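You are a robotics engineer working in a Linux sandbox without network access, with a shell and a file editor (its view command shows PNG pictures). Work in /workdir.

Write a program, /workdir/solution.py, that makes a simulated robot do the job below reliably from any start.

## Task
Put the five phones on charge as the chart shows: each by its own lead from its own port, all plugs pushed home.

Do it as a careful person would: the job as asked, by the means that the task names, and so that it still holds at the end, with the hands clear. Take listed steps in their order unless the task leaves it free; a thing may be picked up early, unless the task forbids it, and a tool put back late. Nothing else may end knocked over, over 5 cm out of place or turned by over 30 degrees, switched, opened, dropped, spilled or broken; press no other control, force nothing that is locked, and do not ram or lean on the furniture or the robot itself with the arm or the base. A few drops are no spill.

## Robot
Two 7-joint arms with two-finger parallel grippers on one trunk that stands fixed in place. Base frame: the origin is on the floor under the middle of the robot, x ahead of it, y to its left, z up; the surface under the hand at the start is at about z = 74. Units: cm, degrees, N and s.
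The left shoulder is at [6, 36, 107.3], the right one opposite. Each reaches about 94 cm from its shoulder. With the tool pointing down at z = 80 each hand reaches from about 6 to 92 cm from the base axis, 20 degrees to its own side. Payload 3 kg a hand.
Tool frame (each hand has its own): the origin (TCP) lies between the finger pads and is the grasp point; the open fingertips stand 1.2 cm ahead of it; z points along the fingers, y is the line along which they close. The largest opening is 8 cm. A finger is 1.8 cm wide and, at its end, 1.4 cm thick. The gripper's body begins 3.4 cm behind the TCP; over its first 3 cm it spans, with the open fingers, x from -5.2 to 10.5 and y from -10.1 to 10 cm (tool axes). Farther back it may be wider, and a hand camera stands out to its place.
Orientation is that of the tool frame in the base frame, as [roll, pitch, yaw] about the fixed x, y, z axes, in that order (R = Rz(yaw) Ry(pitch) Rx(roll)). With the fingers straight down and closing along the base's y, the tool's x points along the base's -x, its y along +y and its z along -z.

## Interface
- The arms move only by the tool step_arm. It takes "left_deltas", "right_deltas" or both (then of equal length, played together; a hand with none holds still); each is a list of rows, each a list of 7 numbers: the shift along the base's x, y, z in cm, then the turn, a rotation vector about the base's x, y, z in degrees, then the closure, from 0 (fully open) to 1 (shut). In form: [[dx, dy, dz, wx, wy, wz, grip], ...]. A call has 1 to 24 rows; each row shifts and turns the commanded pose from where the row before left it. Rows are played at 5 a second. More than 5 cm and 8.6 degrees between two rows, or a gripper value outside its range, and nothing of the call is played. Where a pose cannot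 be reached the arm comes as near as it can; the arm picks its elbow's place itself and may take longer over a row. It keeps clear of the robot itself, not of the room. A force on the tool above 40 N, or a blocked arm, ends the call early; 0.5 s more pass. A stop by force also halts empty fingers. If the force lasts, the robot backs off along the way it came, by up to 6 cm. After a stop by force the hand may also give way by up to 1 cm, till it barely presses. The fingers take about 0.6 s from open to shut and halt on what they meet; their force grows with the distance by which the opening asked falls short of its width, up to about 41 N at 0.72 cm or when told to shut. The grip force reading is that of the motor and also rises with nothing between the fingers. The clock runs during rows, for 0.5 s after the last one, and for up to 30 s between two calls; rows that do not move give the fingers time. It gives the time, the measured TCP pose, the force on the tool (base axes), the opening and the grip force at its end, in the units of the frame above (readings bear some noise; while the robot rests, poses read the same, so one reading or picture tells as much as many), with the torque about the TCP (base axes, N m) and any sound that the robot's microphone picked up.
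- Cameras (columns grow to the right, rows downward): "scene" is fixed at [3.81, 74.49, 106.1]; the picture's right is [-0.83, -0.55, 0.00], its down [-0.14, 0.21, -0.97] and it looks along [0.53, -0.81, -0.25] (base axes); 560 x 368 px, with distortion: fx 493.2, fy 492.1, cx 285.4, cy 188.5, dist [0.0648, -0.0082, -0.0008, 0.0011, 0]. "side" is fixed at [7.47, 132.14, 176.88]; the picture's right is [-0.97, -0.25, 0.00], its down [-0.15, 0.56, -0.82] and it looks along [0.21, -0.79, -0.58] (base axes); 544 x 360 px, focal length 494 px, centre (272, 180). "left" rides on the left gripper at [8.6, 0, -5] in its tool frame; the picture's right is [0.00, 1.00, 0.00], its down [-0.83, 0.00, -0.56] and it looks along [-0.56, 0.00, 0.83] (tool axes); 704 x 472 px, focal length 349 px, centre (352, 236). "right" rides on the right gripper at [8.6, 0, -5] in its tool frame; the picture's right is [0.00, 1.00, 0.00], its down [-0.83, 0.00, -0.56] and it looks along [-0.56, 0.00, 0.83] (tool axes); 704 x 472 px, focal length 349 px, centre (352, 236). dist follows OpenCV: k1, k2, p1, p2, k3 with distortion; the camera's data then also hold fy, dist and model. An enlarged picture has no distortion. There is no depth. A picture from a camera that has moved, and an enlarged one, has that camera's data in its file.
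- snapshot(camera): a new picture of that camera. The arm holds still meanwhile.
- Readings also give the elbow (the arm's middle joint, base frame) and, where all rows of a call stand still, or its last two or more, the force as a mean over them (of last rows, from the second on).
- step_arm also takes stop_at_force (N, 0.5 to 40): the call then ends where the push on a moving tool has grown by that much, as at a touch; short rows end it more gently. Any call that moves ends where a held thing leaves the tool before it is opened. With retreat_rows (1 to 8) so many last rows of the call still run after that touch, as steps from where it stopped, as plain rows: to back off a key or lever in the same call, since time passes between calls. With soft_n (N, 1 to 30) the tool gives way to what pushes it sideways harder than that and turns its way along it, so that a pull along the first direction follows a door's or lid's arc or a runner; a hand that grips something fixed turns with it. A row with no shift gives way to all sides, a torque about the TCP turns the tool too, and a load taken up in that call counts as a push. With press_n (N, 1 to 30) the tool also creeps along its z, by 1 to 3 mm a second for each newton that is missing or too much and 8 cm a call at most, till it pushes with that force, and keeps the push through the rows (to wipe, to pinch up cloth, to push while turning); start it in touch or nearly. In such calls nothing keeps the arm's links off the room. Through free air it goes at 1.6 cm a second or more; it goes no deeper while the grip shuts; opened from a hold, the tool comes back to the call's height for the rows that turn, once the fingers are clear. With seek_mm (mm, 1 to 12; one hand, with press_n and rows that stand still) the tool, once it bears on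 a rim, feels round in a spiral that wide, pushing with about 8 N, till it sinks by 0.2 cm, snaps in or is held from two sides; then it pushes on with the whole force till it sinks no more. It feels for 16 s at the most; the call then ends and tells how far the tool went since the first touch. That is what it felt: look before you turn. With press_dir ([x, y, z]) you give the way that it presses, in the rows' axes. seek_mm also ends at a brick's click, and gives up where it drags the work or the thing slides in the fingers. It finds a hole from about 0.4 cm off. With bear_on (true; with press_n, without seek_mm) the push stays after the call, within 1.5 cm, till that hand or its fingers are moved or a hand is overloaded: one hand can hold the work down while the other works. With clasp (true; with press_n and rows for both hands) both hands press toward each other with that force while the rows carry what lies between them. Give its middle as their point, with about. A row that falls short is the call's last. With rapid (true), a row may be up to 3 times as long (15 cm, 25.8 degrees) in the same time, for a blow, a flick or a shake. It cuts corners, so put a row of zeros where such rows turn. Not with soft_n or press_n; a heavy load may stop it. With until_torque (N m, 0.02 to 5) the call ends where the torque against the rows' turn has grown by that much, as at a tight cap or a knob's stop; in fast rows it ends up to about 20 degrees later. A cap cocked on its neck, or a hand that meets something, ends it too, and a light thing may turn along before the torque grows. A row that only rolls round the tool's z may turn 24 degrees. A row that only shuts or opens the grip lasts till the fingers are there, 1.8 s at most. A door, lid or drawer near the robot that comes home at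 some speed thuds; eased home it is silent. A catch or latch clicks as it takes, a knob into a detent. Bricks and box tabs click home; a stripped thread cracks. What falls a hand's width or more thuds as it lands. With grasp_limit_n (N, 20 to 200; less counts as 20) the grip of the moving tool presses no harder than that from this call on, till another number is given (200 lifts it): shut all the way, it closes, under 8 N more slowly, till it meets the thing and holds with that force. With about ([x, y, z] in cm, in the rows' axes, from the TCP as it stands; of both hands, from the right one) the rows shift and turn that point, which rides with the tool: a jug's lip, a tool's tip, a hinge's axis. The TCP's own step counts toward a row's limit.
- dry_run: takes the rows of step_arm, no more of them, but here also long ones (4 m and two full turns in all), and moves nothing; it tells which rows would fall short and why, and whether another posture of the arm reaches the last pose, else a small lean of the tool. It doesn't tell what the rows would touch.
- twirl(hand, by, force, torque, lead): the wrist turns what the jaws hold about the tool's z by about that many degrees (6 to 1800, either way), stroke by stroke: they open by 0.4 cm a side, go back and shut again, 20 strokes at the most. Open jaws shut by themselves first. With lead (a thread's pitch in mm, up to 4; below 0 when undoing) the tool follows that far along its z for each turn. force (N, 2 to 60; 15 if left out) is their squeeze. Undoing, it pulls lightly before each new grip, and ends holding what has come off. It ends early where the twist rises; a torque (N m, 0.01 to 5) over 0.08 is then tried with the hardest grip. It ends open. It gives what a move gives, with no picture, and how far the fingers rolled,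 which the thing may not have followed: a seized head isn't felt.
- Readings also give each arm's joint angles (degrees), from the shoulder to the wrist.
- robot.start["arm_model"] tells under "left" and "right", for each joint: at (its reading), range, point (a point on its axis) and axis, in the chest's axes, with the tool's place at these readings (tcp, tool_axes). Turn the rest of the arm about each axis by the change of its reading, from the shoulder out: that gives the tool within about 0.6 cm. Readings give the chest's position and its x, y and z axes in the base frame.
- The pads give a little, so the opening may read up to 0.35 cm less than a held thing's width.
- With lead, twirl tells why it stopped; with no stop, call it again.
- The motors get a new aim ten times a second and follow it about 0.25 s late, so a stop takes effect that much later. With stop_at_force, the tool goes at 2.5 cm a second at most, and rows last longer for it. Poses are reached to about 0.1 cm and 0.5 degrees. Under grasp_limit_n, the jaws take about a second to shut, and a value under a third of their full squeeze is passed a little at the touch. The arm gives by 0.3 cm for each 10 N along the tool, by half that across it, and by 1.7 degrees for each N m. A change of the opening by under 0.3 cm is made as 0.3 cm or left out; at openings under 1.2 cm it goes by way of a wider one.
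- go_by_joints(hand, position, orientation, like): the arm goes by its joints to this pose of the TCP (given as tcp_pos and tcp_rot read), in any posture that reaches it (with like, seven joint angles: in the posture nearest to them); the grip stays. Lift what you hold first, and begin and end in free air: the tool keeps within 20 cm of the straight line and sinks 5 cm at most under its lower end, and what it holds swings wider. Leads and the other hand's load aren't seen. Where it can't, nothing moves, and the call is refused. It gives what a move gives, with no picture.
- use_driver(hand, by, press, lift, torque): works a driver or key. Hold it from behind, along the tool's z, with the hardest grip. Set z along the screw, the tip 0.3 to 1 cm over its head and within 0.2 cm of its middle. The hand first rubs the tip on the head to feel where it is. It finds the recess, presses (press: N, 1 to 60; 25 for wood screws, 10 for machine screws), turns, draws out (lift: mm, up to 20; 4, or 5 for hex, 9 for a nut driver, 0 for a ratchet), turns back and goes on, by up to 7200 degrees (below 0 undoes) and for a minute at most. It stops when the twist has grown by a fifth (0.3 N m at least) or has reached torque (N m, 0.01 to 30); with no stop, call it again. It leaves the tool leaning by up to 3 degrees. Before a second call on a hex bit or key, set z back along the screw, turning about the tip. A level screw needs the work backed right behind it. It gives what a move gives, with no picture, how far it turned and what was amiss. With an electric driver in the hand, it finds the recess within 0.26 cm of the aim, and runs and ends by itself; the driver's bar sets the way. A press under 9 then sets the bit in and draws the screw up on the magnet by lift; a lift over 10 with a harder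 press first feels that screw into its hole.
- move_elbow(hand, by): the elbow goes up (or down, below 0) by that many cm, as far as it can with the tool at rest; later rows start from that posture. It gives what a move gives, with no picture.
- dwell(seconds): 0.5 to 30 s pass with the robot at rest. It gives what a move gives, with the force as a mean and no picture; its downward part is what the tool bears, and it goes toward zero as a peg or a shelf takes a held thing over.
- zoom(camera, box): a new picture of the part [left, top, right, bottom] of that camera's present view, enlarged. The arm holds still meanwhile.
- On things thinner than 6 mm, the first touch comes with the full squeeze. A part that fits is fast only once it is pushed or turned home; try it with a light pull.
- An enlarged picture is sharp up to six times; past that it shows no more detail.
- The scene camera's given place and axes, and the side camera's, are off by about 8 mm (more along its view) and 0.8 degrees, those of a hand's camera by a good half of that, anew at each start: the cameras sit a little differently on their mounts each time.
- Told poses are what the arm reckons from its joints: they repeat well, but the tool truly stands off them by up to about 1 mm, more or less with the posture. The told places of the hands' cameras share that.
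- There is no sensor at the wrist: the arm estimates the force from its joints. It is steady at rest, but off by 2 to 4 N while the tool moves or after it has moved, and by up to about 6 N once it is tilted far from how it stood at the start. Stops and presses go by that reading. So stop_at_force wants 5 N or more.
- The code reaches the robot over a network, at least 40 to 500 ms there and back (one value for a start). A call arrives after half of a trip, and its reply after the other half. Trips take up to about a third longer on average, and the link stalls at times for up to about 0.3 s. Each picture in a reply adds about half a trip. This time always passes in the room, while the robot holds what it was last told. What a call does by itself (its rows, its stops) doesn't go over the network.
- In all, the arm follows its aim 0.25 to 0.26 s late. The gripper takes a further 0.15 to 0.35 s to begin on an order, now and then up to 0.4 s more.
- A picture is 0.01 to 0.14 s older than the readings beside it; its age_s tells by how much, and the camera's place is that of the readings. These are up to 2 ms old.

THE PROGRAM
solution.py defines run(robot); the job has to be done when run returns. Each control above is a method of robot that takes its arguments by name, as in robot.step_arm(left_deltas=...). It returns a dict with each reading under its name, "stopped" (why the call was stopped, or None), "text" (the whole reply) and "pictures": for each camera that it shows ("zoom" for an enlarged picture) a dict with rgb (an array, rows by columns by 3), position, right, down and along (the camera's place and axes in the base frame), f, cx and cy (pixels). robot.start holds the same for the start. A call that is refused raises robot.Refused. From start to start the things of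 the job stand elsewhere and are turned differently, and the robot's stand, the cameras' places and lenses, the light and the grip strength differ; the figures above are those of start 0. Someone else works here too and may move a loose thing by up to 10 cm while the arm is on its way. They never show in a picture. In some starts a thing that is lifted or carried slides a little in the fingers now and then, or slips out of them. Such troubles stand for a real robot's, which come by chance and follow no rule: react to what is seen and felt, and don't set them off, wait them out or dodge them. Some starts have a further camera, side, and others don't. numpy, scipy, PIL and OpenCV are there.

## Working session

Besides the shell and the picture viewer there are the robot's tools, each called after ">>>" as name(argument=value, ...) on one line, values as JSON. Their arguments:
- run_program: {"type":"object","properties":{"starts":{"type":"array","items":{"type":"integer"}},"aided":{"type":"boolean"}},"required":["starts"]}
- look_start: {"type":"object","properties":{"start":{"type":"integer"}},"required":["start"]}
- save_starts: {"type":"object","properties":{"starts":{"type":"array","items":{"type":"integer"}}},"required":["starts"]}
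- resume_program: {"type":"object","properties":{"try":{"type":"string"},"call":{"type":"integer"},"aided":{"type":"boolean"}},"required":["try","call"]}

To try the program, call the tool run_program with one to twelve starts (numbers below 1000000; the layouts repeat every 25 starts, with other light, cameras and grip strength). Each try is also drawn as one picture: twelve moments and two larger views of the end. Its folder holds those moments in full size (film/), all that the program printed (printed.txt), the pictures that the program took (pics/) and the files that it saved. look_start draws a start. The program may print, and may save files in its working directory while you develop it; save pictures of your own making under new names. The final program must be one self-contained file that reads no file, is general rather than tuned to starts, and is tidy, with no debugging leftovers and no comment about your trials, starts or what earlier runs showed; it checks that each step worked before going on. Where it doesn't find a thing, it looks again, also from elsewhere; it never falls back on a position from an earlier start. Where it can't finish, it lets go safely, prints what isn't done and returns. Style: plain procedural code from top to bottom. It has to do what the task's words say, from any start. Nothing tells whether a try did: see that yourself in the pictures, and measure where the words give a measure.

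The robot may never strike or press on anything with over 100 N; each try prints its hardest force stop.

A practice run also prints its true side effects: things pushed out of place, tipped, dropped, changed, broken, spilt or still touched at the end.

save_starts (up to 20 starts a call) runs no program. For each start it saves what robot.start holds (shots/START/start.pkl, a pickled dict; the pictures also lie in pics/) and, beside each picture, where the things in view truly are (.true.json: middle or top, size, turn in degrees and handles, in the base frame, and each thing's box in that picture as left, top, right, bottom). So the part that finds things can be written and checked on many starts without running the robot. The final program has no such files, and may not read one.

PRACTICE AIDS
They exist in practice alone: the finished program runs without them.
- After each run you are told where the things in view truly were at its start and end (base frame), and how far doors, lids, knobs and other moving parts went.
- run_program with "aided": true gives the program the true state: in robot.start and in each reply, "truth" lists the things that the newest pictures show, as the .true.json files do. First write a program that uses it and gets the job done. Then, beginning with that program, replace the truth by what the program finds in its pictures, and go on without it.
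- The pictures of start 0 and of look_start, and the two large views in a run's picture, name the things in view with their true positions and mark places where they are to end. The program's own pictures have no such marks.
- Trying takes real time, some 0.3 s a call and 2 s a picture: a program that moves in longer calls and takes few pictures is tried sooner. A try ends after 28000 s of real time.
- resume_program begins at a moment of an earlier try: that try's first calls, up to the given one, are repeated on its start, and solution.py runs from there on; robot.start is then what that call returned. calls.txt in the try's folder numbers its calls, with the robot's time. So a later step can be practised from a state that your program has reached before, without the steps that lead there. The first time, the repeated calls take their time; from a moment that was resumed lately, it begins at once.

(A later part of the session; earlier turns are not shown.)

View /workdir/view/s0.png

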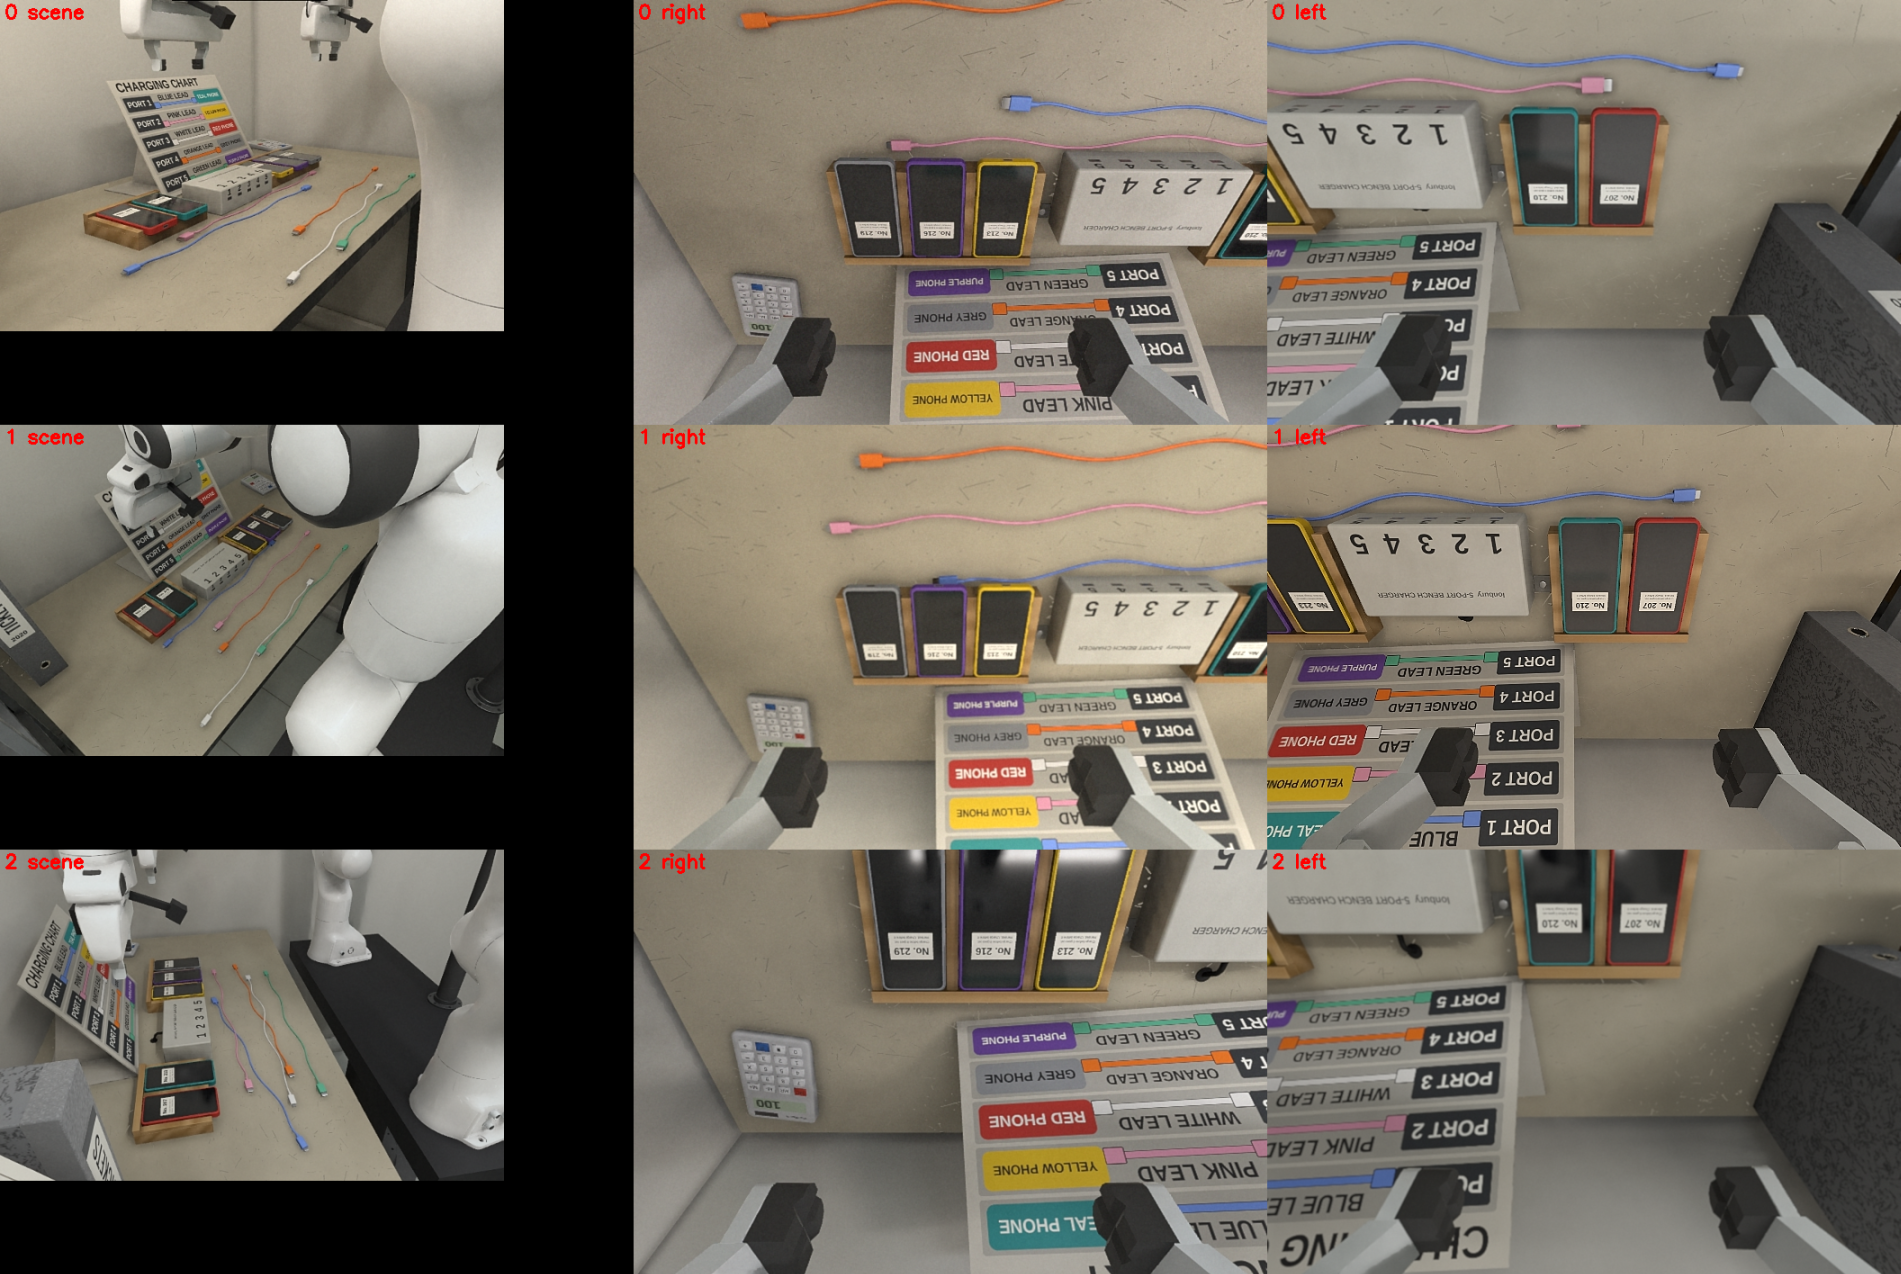

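View /workdir/view/s3.png

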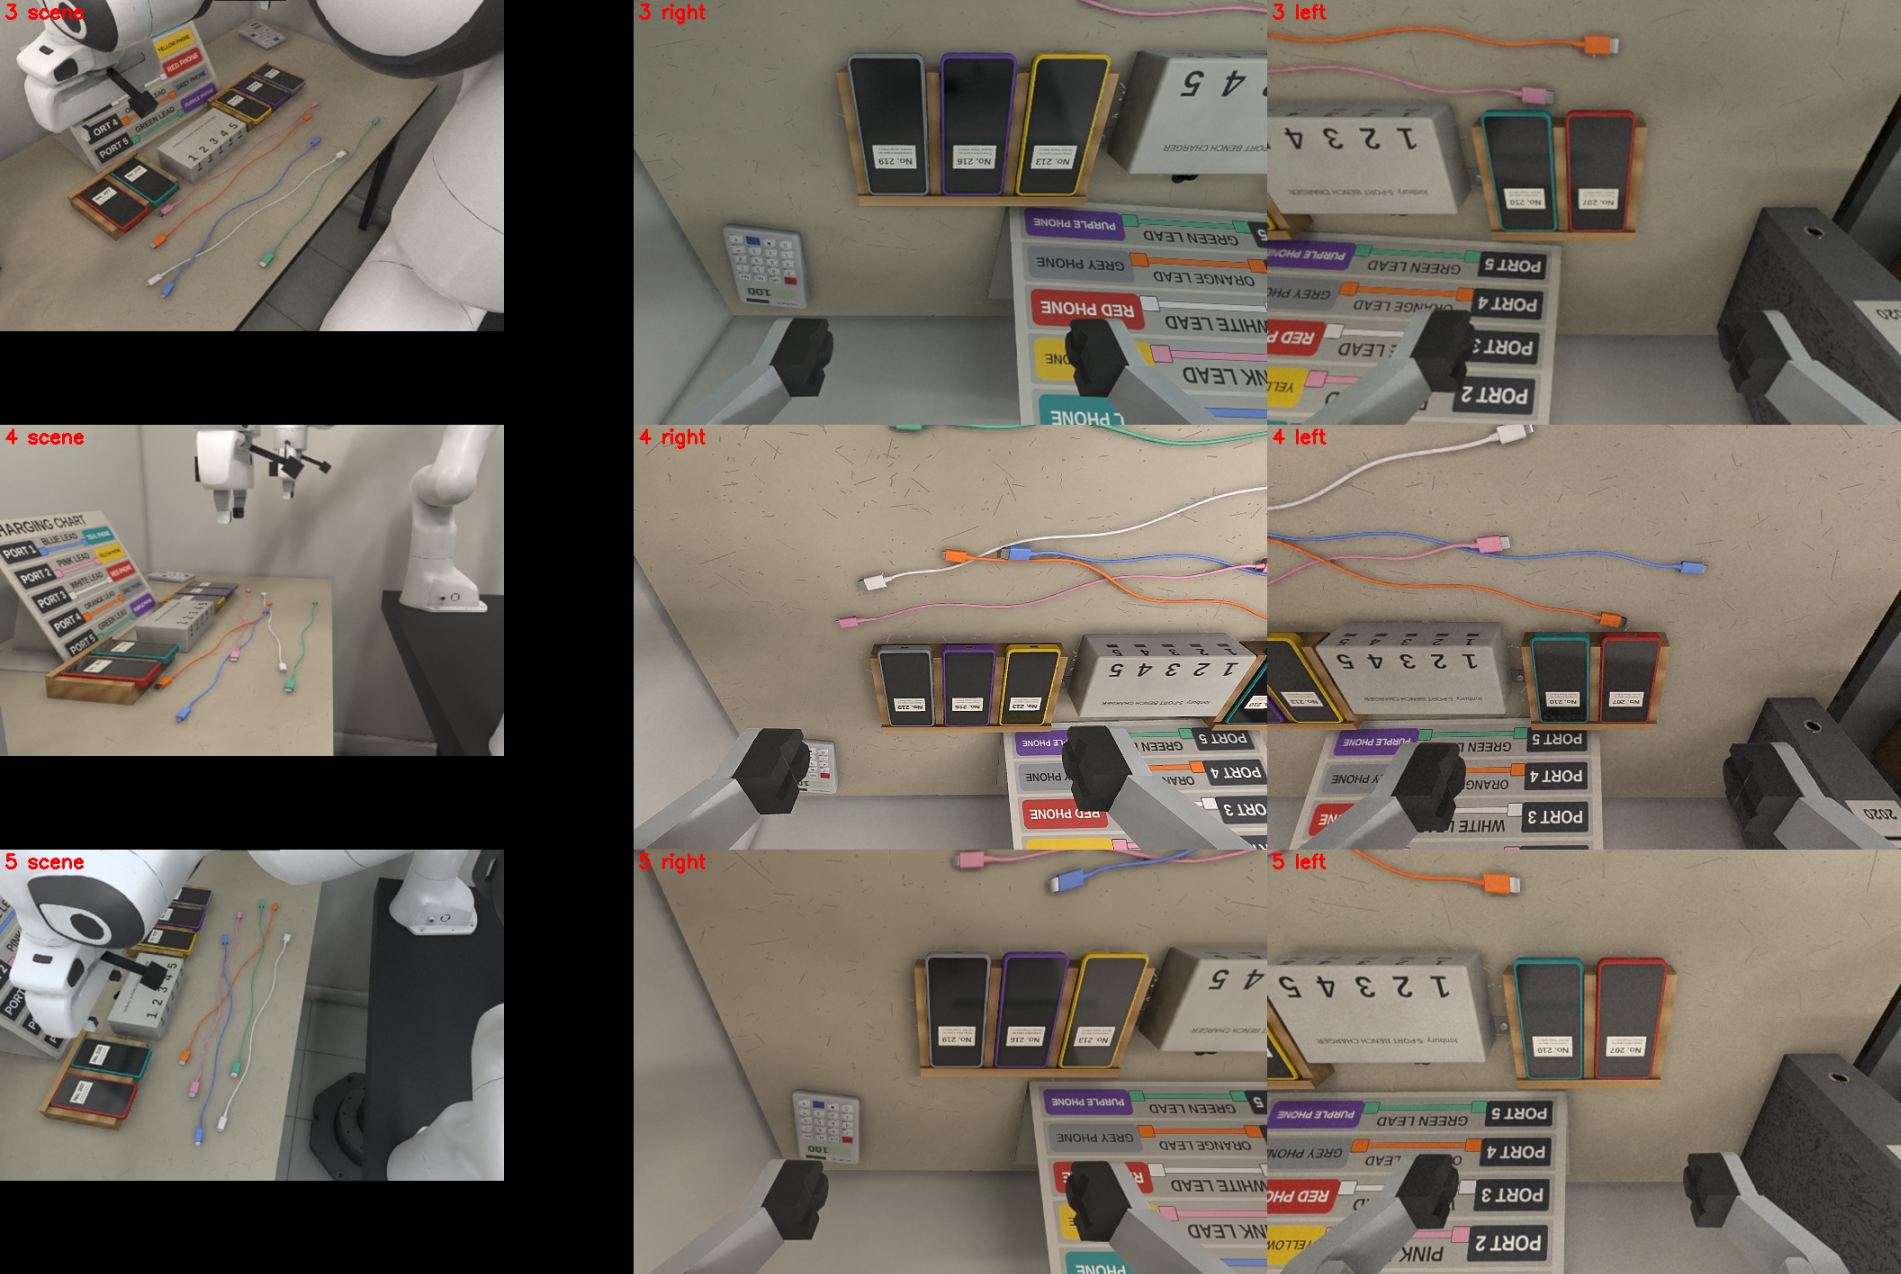

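```bash
cd /workdir; python3 - <<'E'
import pickle,cv2,json,glob,numpy as np
from mont import mont
ims=[]
for s in range(6,25):
    S=pickle.load(open(f'shots/{s}/start.pkl','rb'))
    im=S['pictures']['scene']['rgb'][:,:,::-1].copy()
    cv2.putText(im,f'{s}',(5,20),0,0.7,(0,0,255),2)
    ims.append(im)
cv2.imwrite(f'view/a.png',mont(ims,4,0.85))
for s in range(25):
    S=pickle.load(open(f'shots/{s}/start.pkl','rb'))
    T={}
    for f in glob.glob(f'shots/{s}/pics/*.true.json'):
        for t in json.load(open(f))['things']: T[t['name']]=t
    print(s,S['left_tcp_pos'],S['right_tcp_pos'],S['chest position'],S['chest axes'][0],'side' in S['pictures'], S['pictures']['left']['rgb'].shape, S['pictures']['left']['f'])
    print('    ',[ (n,T[n]['centre'],T[n].get('yaw')) for n in T if 'plug' not in n and 'lead' not in n])
E
```

```text
0 [55.53, 18.72, 104.87] [50.46, -26.72, 105.75] [-0.01, 0.0, 107.3] [1.0, 0.0004, 0.0] True (472, 704, 3) 348.7
     [('teal cased phone', [63.8, 14.9, 77.2], -90.0)]
1 [56.81, 24.79, 107.1] [48.59, -17.03, 107.97] [-0.02, 0.0, 107.3] [1.0, 0.0004, 0.0] True (472, 704, 3) 348.7
     [('teal cased phone', [63.8, 24.9, 77.2], -90.0)]
2 [64.15, 22.24, 107.17] [61.43, -27.35, 106.81] [0.0, -0.01, 107.29] [1.0, 0.0004, 0.0] True (472, 704, 3) 348.7
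     [('purple cased phone', [58.8, -23.3, 77.2], -90.0)]
3 [55.88, 32.21, 103.34] [61.72, -20.88, 103.38] [-0.0, 0.01, 107.29] [1.0, 0.0004, 0.0] True (472, 704, 3) 348.7
     [('purple cased phone', [63.8, -18.3, 77.2], -90.0)]
4 [49.31, 23.14, 103.13] [45.54, -26.34, 105.1] [-0.01, 0.0, 107.28] [1.0, 0.0, 0.0] True (472, 704, 3) 348.7
     [('teal cased phone', [68.8, 19.9, 77.2], -90.0)]
5 [61.53, 27.87, 102.76] [61.17, -27.45, 106.17] [-0.0, 0.01, 107.31] [1.0, 0.0004, 0.0] True (472, 704, 3) 348.7
     [('teal cased phone', [68.8, 24.9, 77.2], -90.0)]
6 [51.64, 24.53, 104.66] [48.98, -20.4, 107.58] [0.01, -0.01, 107.29] [1.0, 0.0, 0.0] True (472, 704, 3) 348.7
     [('red cased phone', [63.8, 28.3, 77.2], -90.0)]
7 [65.83, 13.32, 106.15] [47.55, -28.54, 104.31] [0.0, 0.01, 107.29] [1.0, 0.0004, 0.0] True (472, 704, 3) 348.7
     [('teal cased phone', [73.8, 9.9, 77.2], -90.0)]
8 [50.38, 36.15, 109.03] [54.08, -12.44, 106.4] [-0.02, 0.01, 107.31] [1.0, 0.0, 0.0] True (472, 704, 3) 348.7
     [('purple cased phone', [68.8, -13.3, 77.2], -90.0)]
9 [46.88, 32.57, 104.19] [64.35, -14.62, 107.15] [0.02, 0.0, 107.32] [1.0, 0.0004, 0.0] True (472, 704, 3) 348.7
     [('purple cased phone', [73.8, -13.3, 77.2], -90.0)]
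10 [53.43, 20.58, 104.36] [61.67, -26.38, 101.95] [0.0, -0.02, 107.31] [1.0, 0.0004, 0.0] True (472, 704, 3) 348.7
     [('purple cased phone', [68.8, -23.3, 77.2], -90.0)]
11 [56.81, 30.09, 108.54] [54.78, -21.36, 100.72] [-0.01, -0.0, 107.3] [1.0, 0.0004, 0.0] True (472, 704, 3) 348.7
     [('purple cased phone', [73.8, -18.3, 77.2], -90.0)]
12 [59.3, 19.99, 100.65] [53.88, -26.83, 100.94] [0.01, 0.0, 107.3] [1.0, 0.0004, 0.0] True (472, 704, 3) 348.7
     [('red cased phone', [68.8, 23.3, 77.2], -90.0)]
13 [64.8, 20.07, 108.26] [61.05, -33.03, 104.0] [-0.01, 0.01, 107.29] [1.0, 0.0004, 0.0] True (472, 704, 3) 348.7
     [('grey cased phone', [73.8, -31.7, 77.2], -90.0)]
14 [48.55, 26.77, 110.4] [63.82, -19.1, 101.99] [-0.0, -0.01, 107.29] [1.0, 0.0004, 0.0] True (472, 704, 3) 348.7
     [('purple cased phone', [68.8, -18.3, 77.2], -90.0)]
15 [53.77, 9.84, 104.94] [48.04, -41.66, 108.58] [0.01, -0.0, 107.3] [1.0, 0.0004, 0.0] True (472, 704, 3) 348.7
     [('teal cased phone', [58.8, 9.9, 77.2], -90.0)]
16 [50.66, 17.93, 109.8] [56.19, -28.72, 110.41] [-0.01, -0.02, 107.3] [1.0, 0.0, 0.0] True (472, 704, 3) 348.7
     [('purple cased phone', [68.8, -28.3, 77.2], -90.0)]
17 [60.61, 12.85, 99.98] [56.62, -29.06, 100.19] [-0.0, 0.01, 107.31] [1.0, 0.0004, 0.0] True (472, 704, 3) 348.7
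     [('teal cased phone', [58.8, 14.9, 77.2], -90.0)]
18 [56.12, 18.22, 104.64] [58.12, -20.98, 101.21] [-0.03, 0.0, 107.29] [1.0, 0.0004, 0.0] True (472, 704, 3) 348.7
     [('purple cased phone', [78.8, -23.3, 77.2], -90.0)]
19 [60.52, 11.75, 109.85] [54.74, -37.56, 104.07] [-0.02, -0.0, 107.32] [1.0, 0.0004, 0.0] True (472, 704, 3) 348.7
     [('grey cased phone', [58.8, -41.7, 77.2], -90.0)]
20 [63.82, 25.73, 109.06] [50.74, -22.35, 105.17] [-0.0, 0.01, 107.29] [1.0, 0.0004, 0.0] True (472, 704, 3) 348.7
     [('red cased phone', [68.8, 28.3, 77.2], -90.0)]
21 [60.3, 13.12, 110.65] [48.72, -21.18, 108.67] [-0.01, -0.0, 107.3] [1.0, 0.0004, 0.0] True (472, 704, 3) 348.7
     [('teal cased phone', [78.8, 14.9, 77.2], -90.0)]
22 [67.57, 17.84, 105.48] [45.92, -26.04, 108.64] [-0.01, 0.02, 107.3] [1.0, 0.0, 0.0] True (472, 704, 3) 348.7
     [('teal cased phone', [63.8, 14.9, 77.2], -90.0)]
23 [44.94, 32.7, 108.63] [67.23, -12.72, 101.39] [0.01, 0.02, 107.3] [1.0, 0.0, 0.0] True (472, 704, 3) 348.7
     [('purple cased phone', [58.8, -13.3, 77.2], -90.0)]
24 [53.91, 31.66, 107.91] [51.69, -16.58, 100.16] [-0.01, 0.01, 107.31] [1.0, 0.0004, 0.0] True (472, 704, 3) 348.7
     [('purple cased phone', [58.8, -18.3, 77.2], -90.0)]
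```

View /workdir/view/a.png

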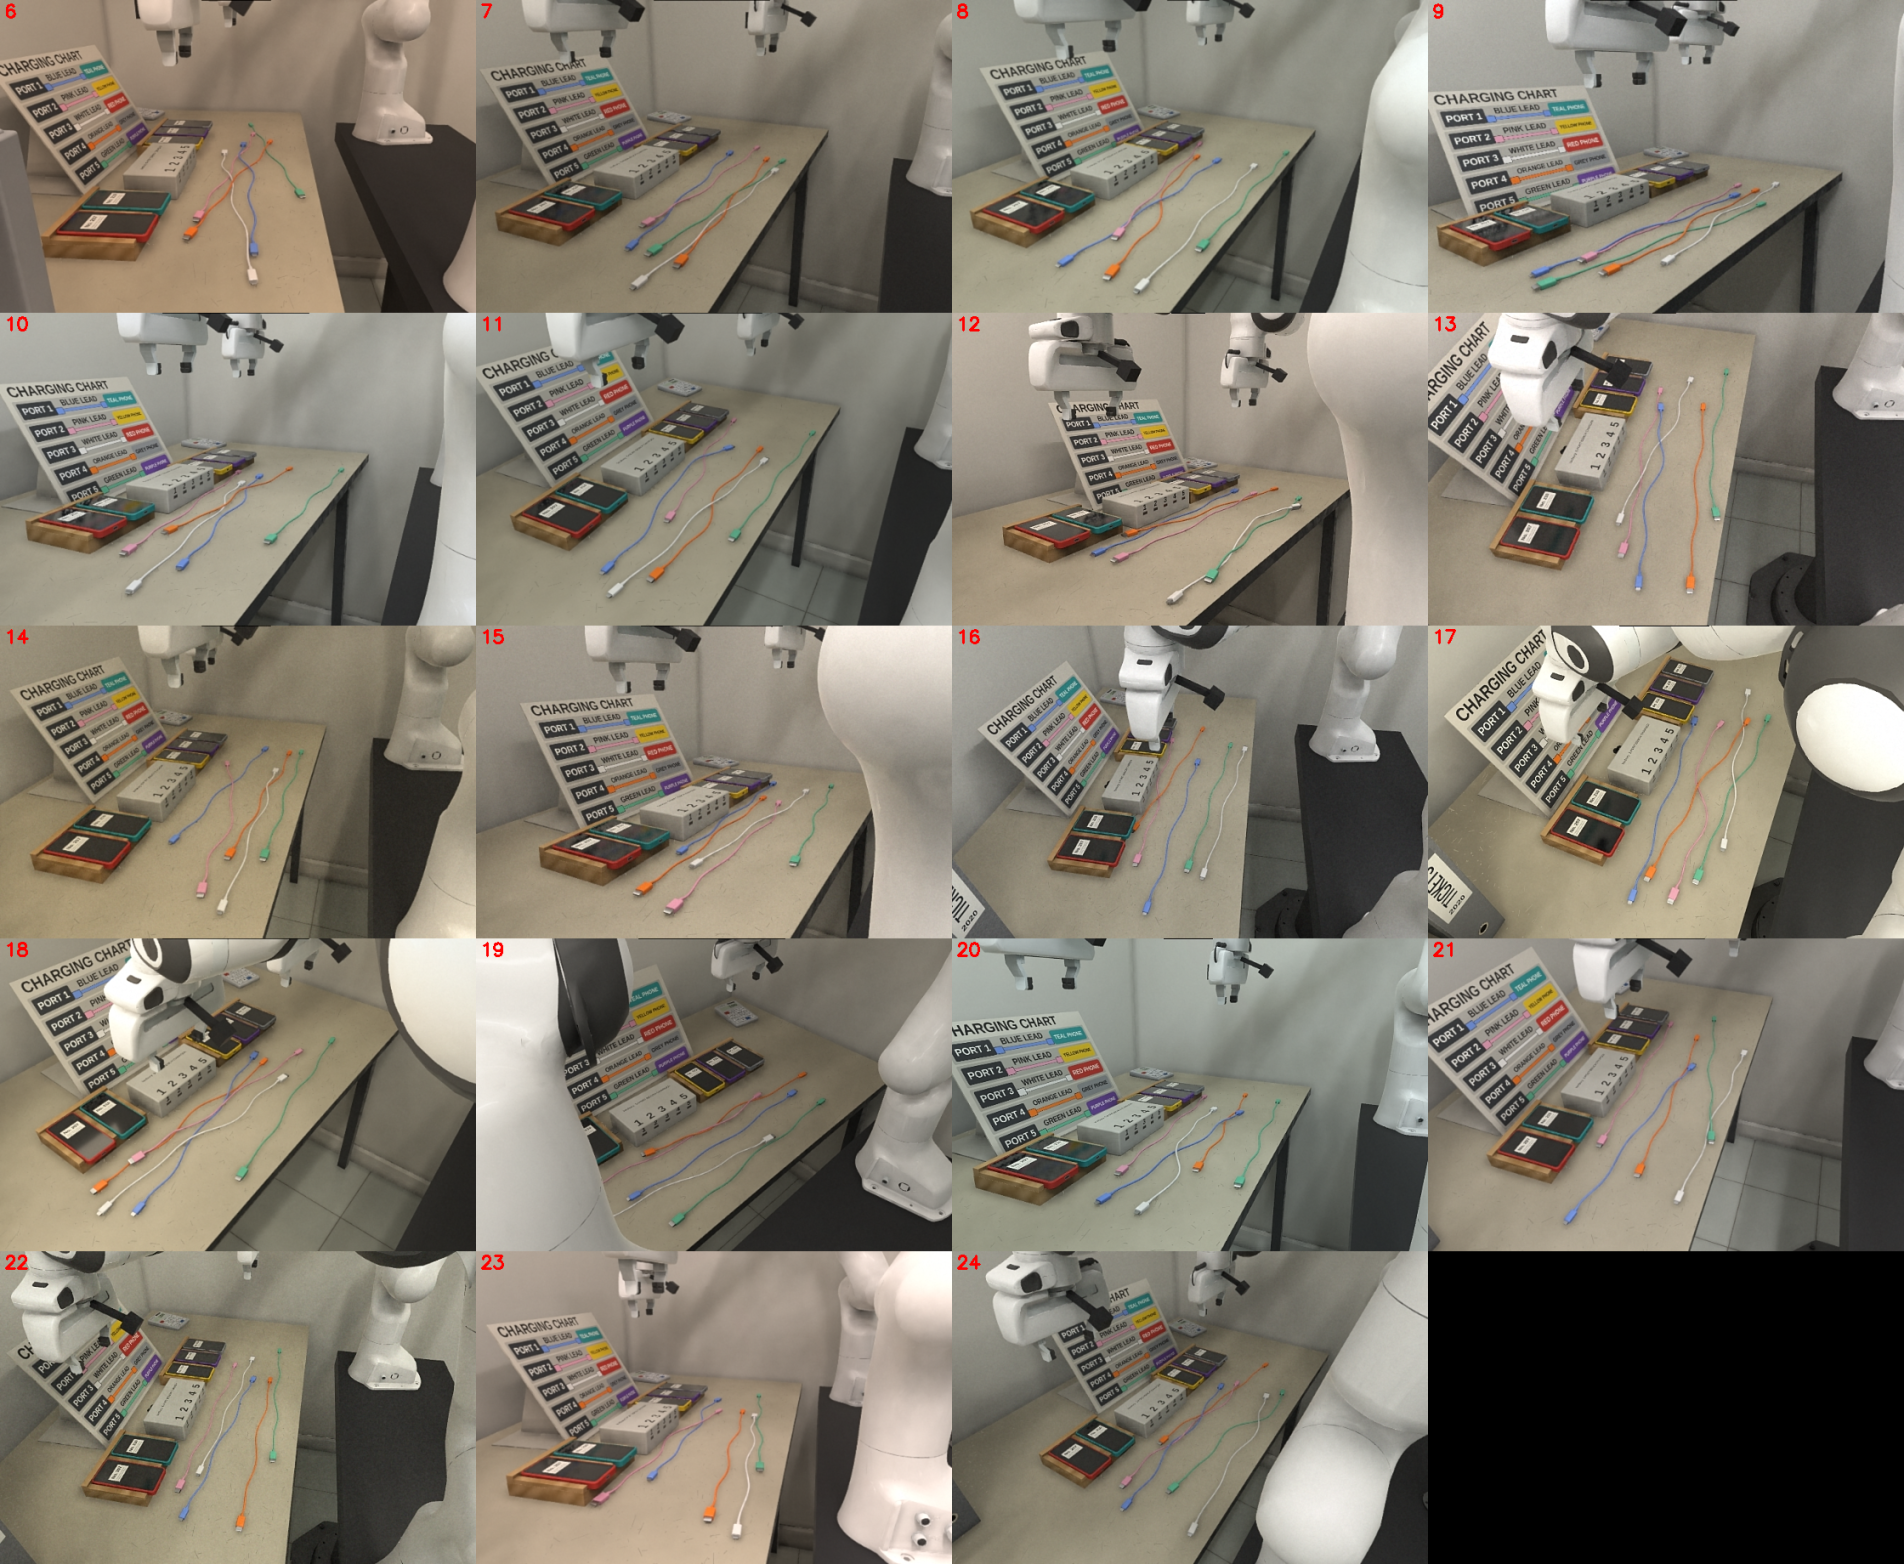

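```bash
cd /workdir; cat > base.py <<'E'
import numpy as np, cv2, pickle
from scipy.spatial.transform import Rotation as Rot

class Rig: pass
G = Rig()

def pose(hand):
    r = G.last
    return np.array(r[hand+'_tcp_pos'], float), Rot.from_euler('xyz', r[hand+'_tcp_rot'], degrees=True)

def down(yaw=0., pitch=0.):
    return Rot.from_euler('z', yaw, degrees=True)*Rot.from_euler('y', -pitch, degrees=True)*Rot.from_euler('xyz',[180,0,180],degrees=True)

def step(hand, rows, **kw):
    rows=[[float(v) for v in r] for r in rows]
    G.last = G.robot.step_arm(**{hand+'_deltas': rows}, **kw)
    return G.last

def move(hand, p, R=None, grip=None, speed=4., turn=8., **kw):
    p0, R0 = pose(hand)
    if R is None: R = R0
    if grip is None: grip = G.grip[hand]
    G.grip[hand]=grip
    d = np.array(p)-p0; w=(R*R0.inv()).as_rotvec(degrees=True)
    n = max(1,int(np.ceil(max(np.linalg.norm(d)/speed, np.linalg.norm(w)/turn))))
    rows=[list(d/n)+list(w/n)+[grip]]*n
    for i in range(0,n,24):
        r=step(hand, rows[i:i+24], **kw)
        if r['stopped']: print('stopped',r['stopped']); break
    return r

def keep(name, pic):
    pickle.dump(pic, open(name+'.pkl','wb'))
    cv2.imwrite(name+'.png', pic['rgb'][:,:,::-1])

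def snap(cam, name):
    r=G.robot.snapshot(camera=cam); keep(name, r['pictures'][cam]); return r['pictures'][cam]

def zoom(cam, box, name):
    r=G.robot.zoom(camera=cam, box=[int(b) for b in box]); keep(name, r['pictures']['zoom']); return r['pictures']['zoom']

def project(pic, P):
    d=np.asarray(P,float)-pic['position']
    z=d@pic['along']
    return np.stack([pic['cx']+pic['f']*(d@pic['right'])/z, pic['cy']+pic['f']*(d@pic['down'])/z],-1)

def init(robot):
    G.robot=robot; G.last=robot.start; G.grip={'left':0.,'right':0.}
E
cat base.py > solution.py; cat >> solution.py <<'E'

def run(robot):
    init(robot)
    import time; t0=time.time()
    r=move('right',[45,-35,100],down())
    print(r['text']); print(r.keys(), list(r['pictures'].keys()), time.time()-t0)
    r=move('left',[48,0,84],down())
    print(r['text'], time.time()-t0)
    p=snap('left','a'); print(time.time()-t0)
    r=move('left',[52,0,84],down(0,25))
    print(r['text'])
    p=snap('left','b')
    c=project(p,[58,0,77]); zoom('left',[c[0]-180,c[1]-120,c[0]+180,c[1]+120],'b1')
    zoom('left',[c[0]-60,c[1]-40,c[0]+60,c[1]+40],'b2')
    r=move('left',[52,15,84],down(0,25))
    p=snap('left','c')
    c=project(p,[56.5,14.9,77.2]); zoom('left',[c[0]-60,c[1]-40,c[0]+60,c[1]+40],'c1')
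    r=move('left',[42,6,82],down(0,0))
    p=snap('left','d')
    c=project(p,[39.2,6.4,74.4]); zoom('left',[c[0]-75,c[1]-50,c[0]+75,c[1]+50],'d1')
    r=move('left',[39.2,6.4,80],down(-86,0))
    p=snap('left','e')
    c=project(p,[39.2,6.4,74.4]); zoom('left',[c[0]-75,c[1]-50,c[0]+75,c[1]+50],'e1')
    r=move('left',[39.2,10,82],down(-86,20))
    p=snap('left','f')
    c=project(p,[39.2,8.4,74.4]); zoom('left',[c[0]-60,c[1]-40,c[0]+60,c[1]+40],'f1')
    r=move('left',[31.3,22.8,80],down(-85,0))
    p=snap('left','g')
    c=project(p,[31.3,22.8,74.4]); zoom('left',[c[0]-75,c[1]-50,c[0]+75,c[1]+50],'g1')
    print(r['text'], time.time()-t0)
E
```

```text
(no output)
```

>>> run_program(starts=[0], aided=true)

```text
start 0: the program ran to its end; ended at 20 s after 22 calls; force stops 0; side effects: none; picture: runs/003_start0/film.png
truly, at the start (base frame, cm): blue charging lead middle [52.0, 7.6, 74.2]; blue flat plug middle [50.7, -18.7, 74.4], turned 177.0 degrees; blue oval plug middle [53.3, 33.7, 74.4], turned -3.0 degrees; pink charging lead middle [55.3, -6.3, 74.2]; pink flat plug middle [54.8, 20.0, 74.4], turned 1.0 degrees; pink oval plug middle [55.8, -32.5, 74.4], turned -179.0 degrees; white charging lead middle [33.7, -3.3, 74.2]; white flat plug middle [36.2, -29.5, 74.4], turned -175.0 degrees; white oval plug middle [31.3, 22.8, 74.4], turned 5.0 degrees; orange charging lead middle [41.0, -19.9, 74.2]; orange flat plug middle [39.2, 6.4, 74.4], turned 4.0 degrees; orange oval plug middle [42.9, -46.0, 74.4], turned -176.0 degrees; green charging lead middle [31.9, -17.9, 74.2]; green flat plug middle [29.9, 8.3, 74.4], turned 10.0 degrees; green oval plug middle [32.2, -44.1, 74.4], turned 180.0 degrees; teal cased phone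 middle [63.8, 14.9, 77.2], turned -90.0 degrees
truly, at the end (base frame, cm): blue charging lead middle [52.0, 7.6, 74.2]; blue flat plug middle [50.7, -18.7, 74.4], turned 177.0 degrees; blue oval plug middle [53.3, 33.7, 74.4], turned -3.0 degrees; pink charging lead middle [55.3, -6.3, 74.2]; pink flat plug middle [54.8, 20.0, 74.4], turned 1.0 degrees; pink oval plug middle [55.8, -32.5, 74.4], turned -179.0 degrees; white charging lead middle [33.7, -3.3, 74.2]; white flat plug middle [36.2, -29.5, 74.4], turned -175.0 degrees; white oval plug middle [31.3, 22.8, 74.4], turned 5.0 degrees; orange charging lead middle [41.0, -19.9, 74.2]; orange flat plug middle [39.2, 6.4, 74.4], turned 4.0 degrees; orange oval plug middle [42.9, -46.0, 74.4], turned -176.0 degrees; green charging lead middle [31.9, -17.9, 74.2]; green flat plug middle [29.9, 8.3, 74.4], turned 10.0 degrees; green oval plug middle [32.2, -44.1, 74.4], turned 180.0 degrees; grey cased phone middle [63.8, -36.7, 77.2], turned -90.0 degrees
, 'right_elbow', "right joints allow a turn about the tool's z of", 'chest position', 'chest axes', 'truth', 'pictures']) [] 0.6377213001251221
t: 3.6
left_tcp_pos: [48.04, -0.03, 83.99]
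left_tcp_rot: [179.8, 0.0, 180.0]
left_force: [1.9, 1.8, -0.5]
left_wrist_torque: [-0.09, 0.37, -0.19]
left_gripper_width: 8.02
left_gripper_force: 0.1
left_joint angles: [28.7, 23.0, 11.4, 126.3, -8.7, 31.5, 46.7]
left_elbow: [22.59, 25.0, 133.19]
right_tcp_pos: [44.96, -34.99, 100.0]
right_tcp_rot: [-180.0, 0.0, 180.0]
right_force: [0.7, -0.4, 0.3]
right_wrist_torque: [-0.03, -0.01, 0.07]
right_gripper_width: 8.02
right_gripper_force: 0.1
right_joint angles: [2.1, -22.0, -0.7, 153.1, -0.4, 48.9, 1.8]
right_elbow: [1.8, -36.29, 139.69]
left joints allow a turn about the tool's z of: [290.0, -120.0]
chest position: [-0.03, 0.02, 107.3]
chest axes: [[1.0, -0.0001, 0.0002], [0.0001, 1.0, -0.0002], [-0.0002, 0.0002, 1.0]] 1.5854911804199219
2.3687796592712402
t: 5.5
left_tcp_pos: [51.96, 0.08, 83.95]
left_tcp_rot: [-179.6, 24.7, -179.8]
left_force: [-0.9, -0.2, -1.7]
left_wrist_torque: [-0.02, -0.2, 0.01]
left_gripper_width: 8.02
left_gripper_force: 0.1
left_joint angles: [53.6, 25.4, -17.7, 128.6, -46.0, 10.4, 83.2]
left_elbow: [20.3, 20.93, 132.5]
right_tcp_pos: [44.98, -34.99, 99.98]
right_tcp_rot: [-180.0, 0.0, 180.0]
right_force: [0.3, -0.4, 0.0]
right_wrist_torque: [-0.02, -0.01, 0.1]
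right_gripper_width: 8.02
right_gripper_force: 0.0
right_joint angles: [2.1, -22.0, -0.7, 153.1, -0.3, 48.9, 1.8]
right_elbow: [1.79, -36.19, 139.69]
left joints allow a turn about the tool's z of: [310.0, -120.0]
chest position: [-0.01, 0.01, 107.3]
chest axes: [[1.0, 0.0, 0.0], [0.0, 1.0, -0.0001], [0.0, 0.0001, 1.0]]
t: 18.9
left_tcp_pos: [31.37, 22.7, 80.05]
left_tcp_rot: [179.9, 0.3, 94.8]
left_force: [0.4, 1.7, -1.5]
left_wrist_torque: [-0.18, 0.15, -0.04]
left_gripper_width: 8.02
left_gripper_force: 0.0
left_joint angles: [-17.0, 3.2, 36.5, 173.8, -25.6, 3.8, -40.3]
left_elbow: [15.5, 33.81, 138.51]
right_tcp_pos: [44.97, -34.97, 99.98]
right_tcp_rot: [-180.0, 0.0, 180.0]
right_force: [-1.1, -2.4, -1.8]
right_wrist_torque: [0.22, -0.09, 0.16]
right_gripper_width: 8.02
right_gripper_force: 0.1
right_joint angles: [2.1, -22.0, -0.7, 153.1, -0.3, 48.9, 1.8]
right_elbow: [1.8, -36.29, 139.71]
left joints allow a turn about the tool's z of: [0.0, -160.0]
chest position: [-0.01, -0.01, 107.3]
chest axes: [[1.0, 0.0001, 0.0], [-0.0001, 1.0, 0.0001], [0.0, -0.0001, 1.0]] 16.171178817749023
```

```bash
cd /workdir; ls -R runs/003_start0 | head -70; cat runs/003_start0/calls.txt | cut -c1-200 | head -30; cd runs/003_start0; python3 ../../mont.py ../../view/a.png 3 0.9 a.png b.png b1.png b2.png c.png c1.png;  python3 ../../mont.py ../../view/b.png 3 0.9 d.png e.png f.png d1.png e1.png f1.png g.png g1.png
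```

```text
runs/003_start0:
a.pkl
a.png
b.pkl
b.png
b1.pkl
b1.png
b2.pkl
b2.png
c.pkl
c.png
c1.pkl
c1.png
calls.txt
d.pkl
d.png
d1.pkl
d1.png
e.pkl
e.png
e1.pkl
e1.png
f.pkl
f.png
f1.pkl
f1.png
film
film.png
g.pkl
g.png
g1.pkl
g1.png
pics
printed.txt
solution.py

runs/003_start0/film:
00_0s.png
01_0s.png
02_6s.png
03_6s.png
04_6s.png
05_11s.png
06_11s.png
07_17s.png
08_17s.png
09_17s.png
10_20s.png
11_20s.png

runs/003_start0/pics:
000_left.json
000_left.png
000_right.json
000_right.png
000_scene.json
000_scene.png
000_side.json
000_side.png
003_left.json
003_left.png
006_left.json
006_left.png
007_zoom.json
007_zoom.png
008_zoom.json
008_zoom.png
010_left.json
010_left.png
011_zoom.json
1 1.3 s step_arm
2 3.6 s step_arm
3 3.9 s snapshot
4 5.5 s step_arm
5 5.8 s snapshot
6 6.1 s zoom
7 6.5 s zoom
8 8.2 s step_arm
9 8.4 s snapshot
10 8.8 s zoom
11 10.5 s step_arm
12 10.7 s snapshot
13 11.1 s zoom
14 14.2 s step_arm
15 14.4 s snapshot
16 14.8 s zoom
17 16.6 s step_arm
18 16.8 s snapshot
19 17.2 s zoom
20 18.9 s step_arm
21 19.1 s snapshot
22 19.5 s zoom
```

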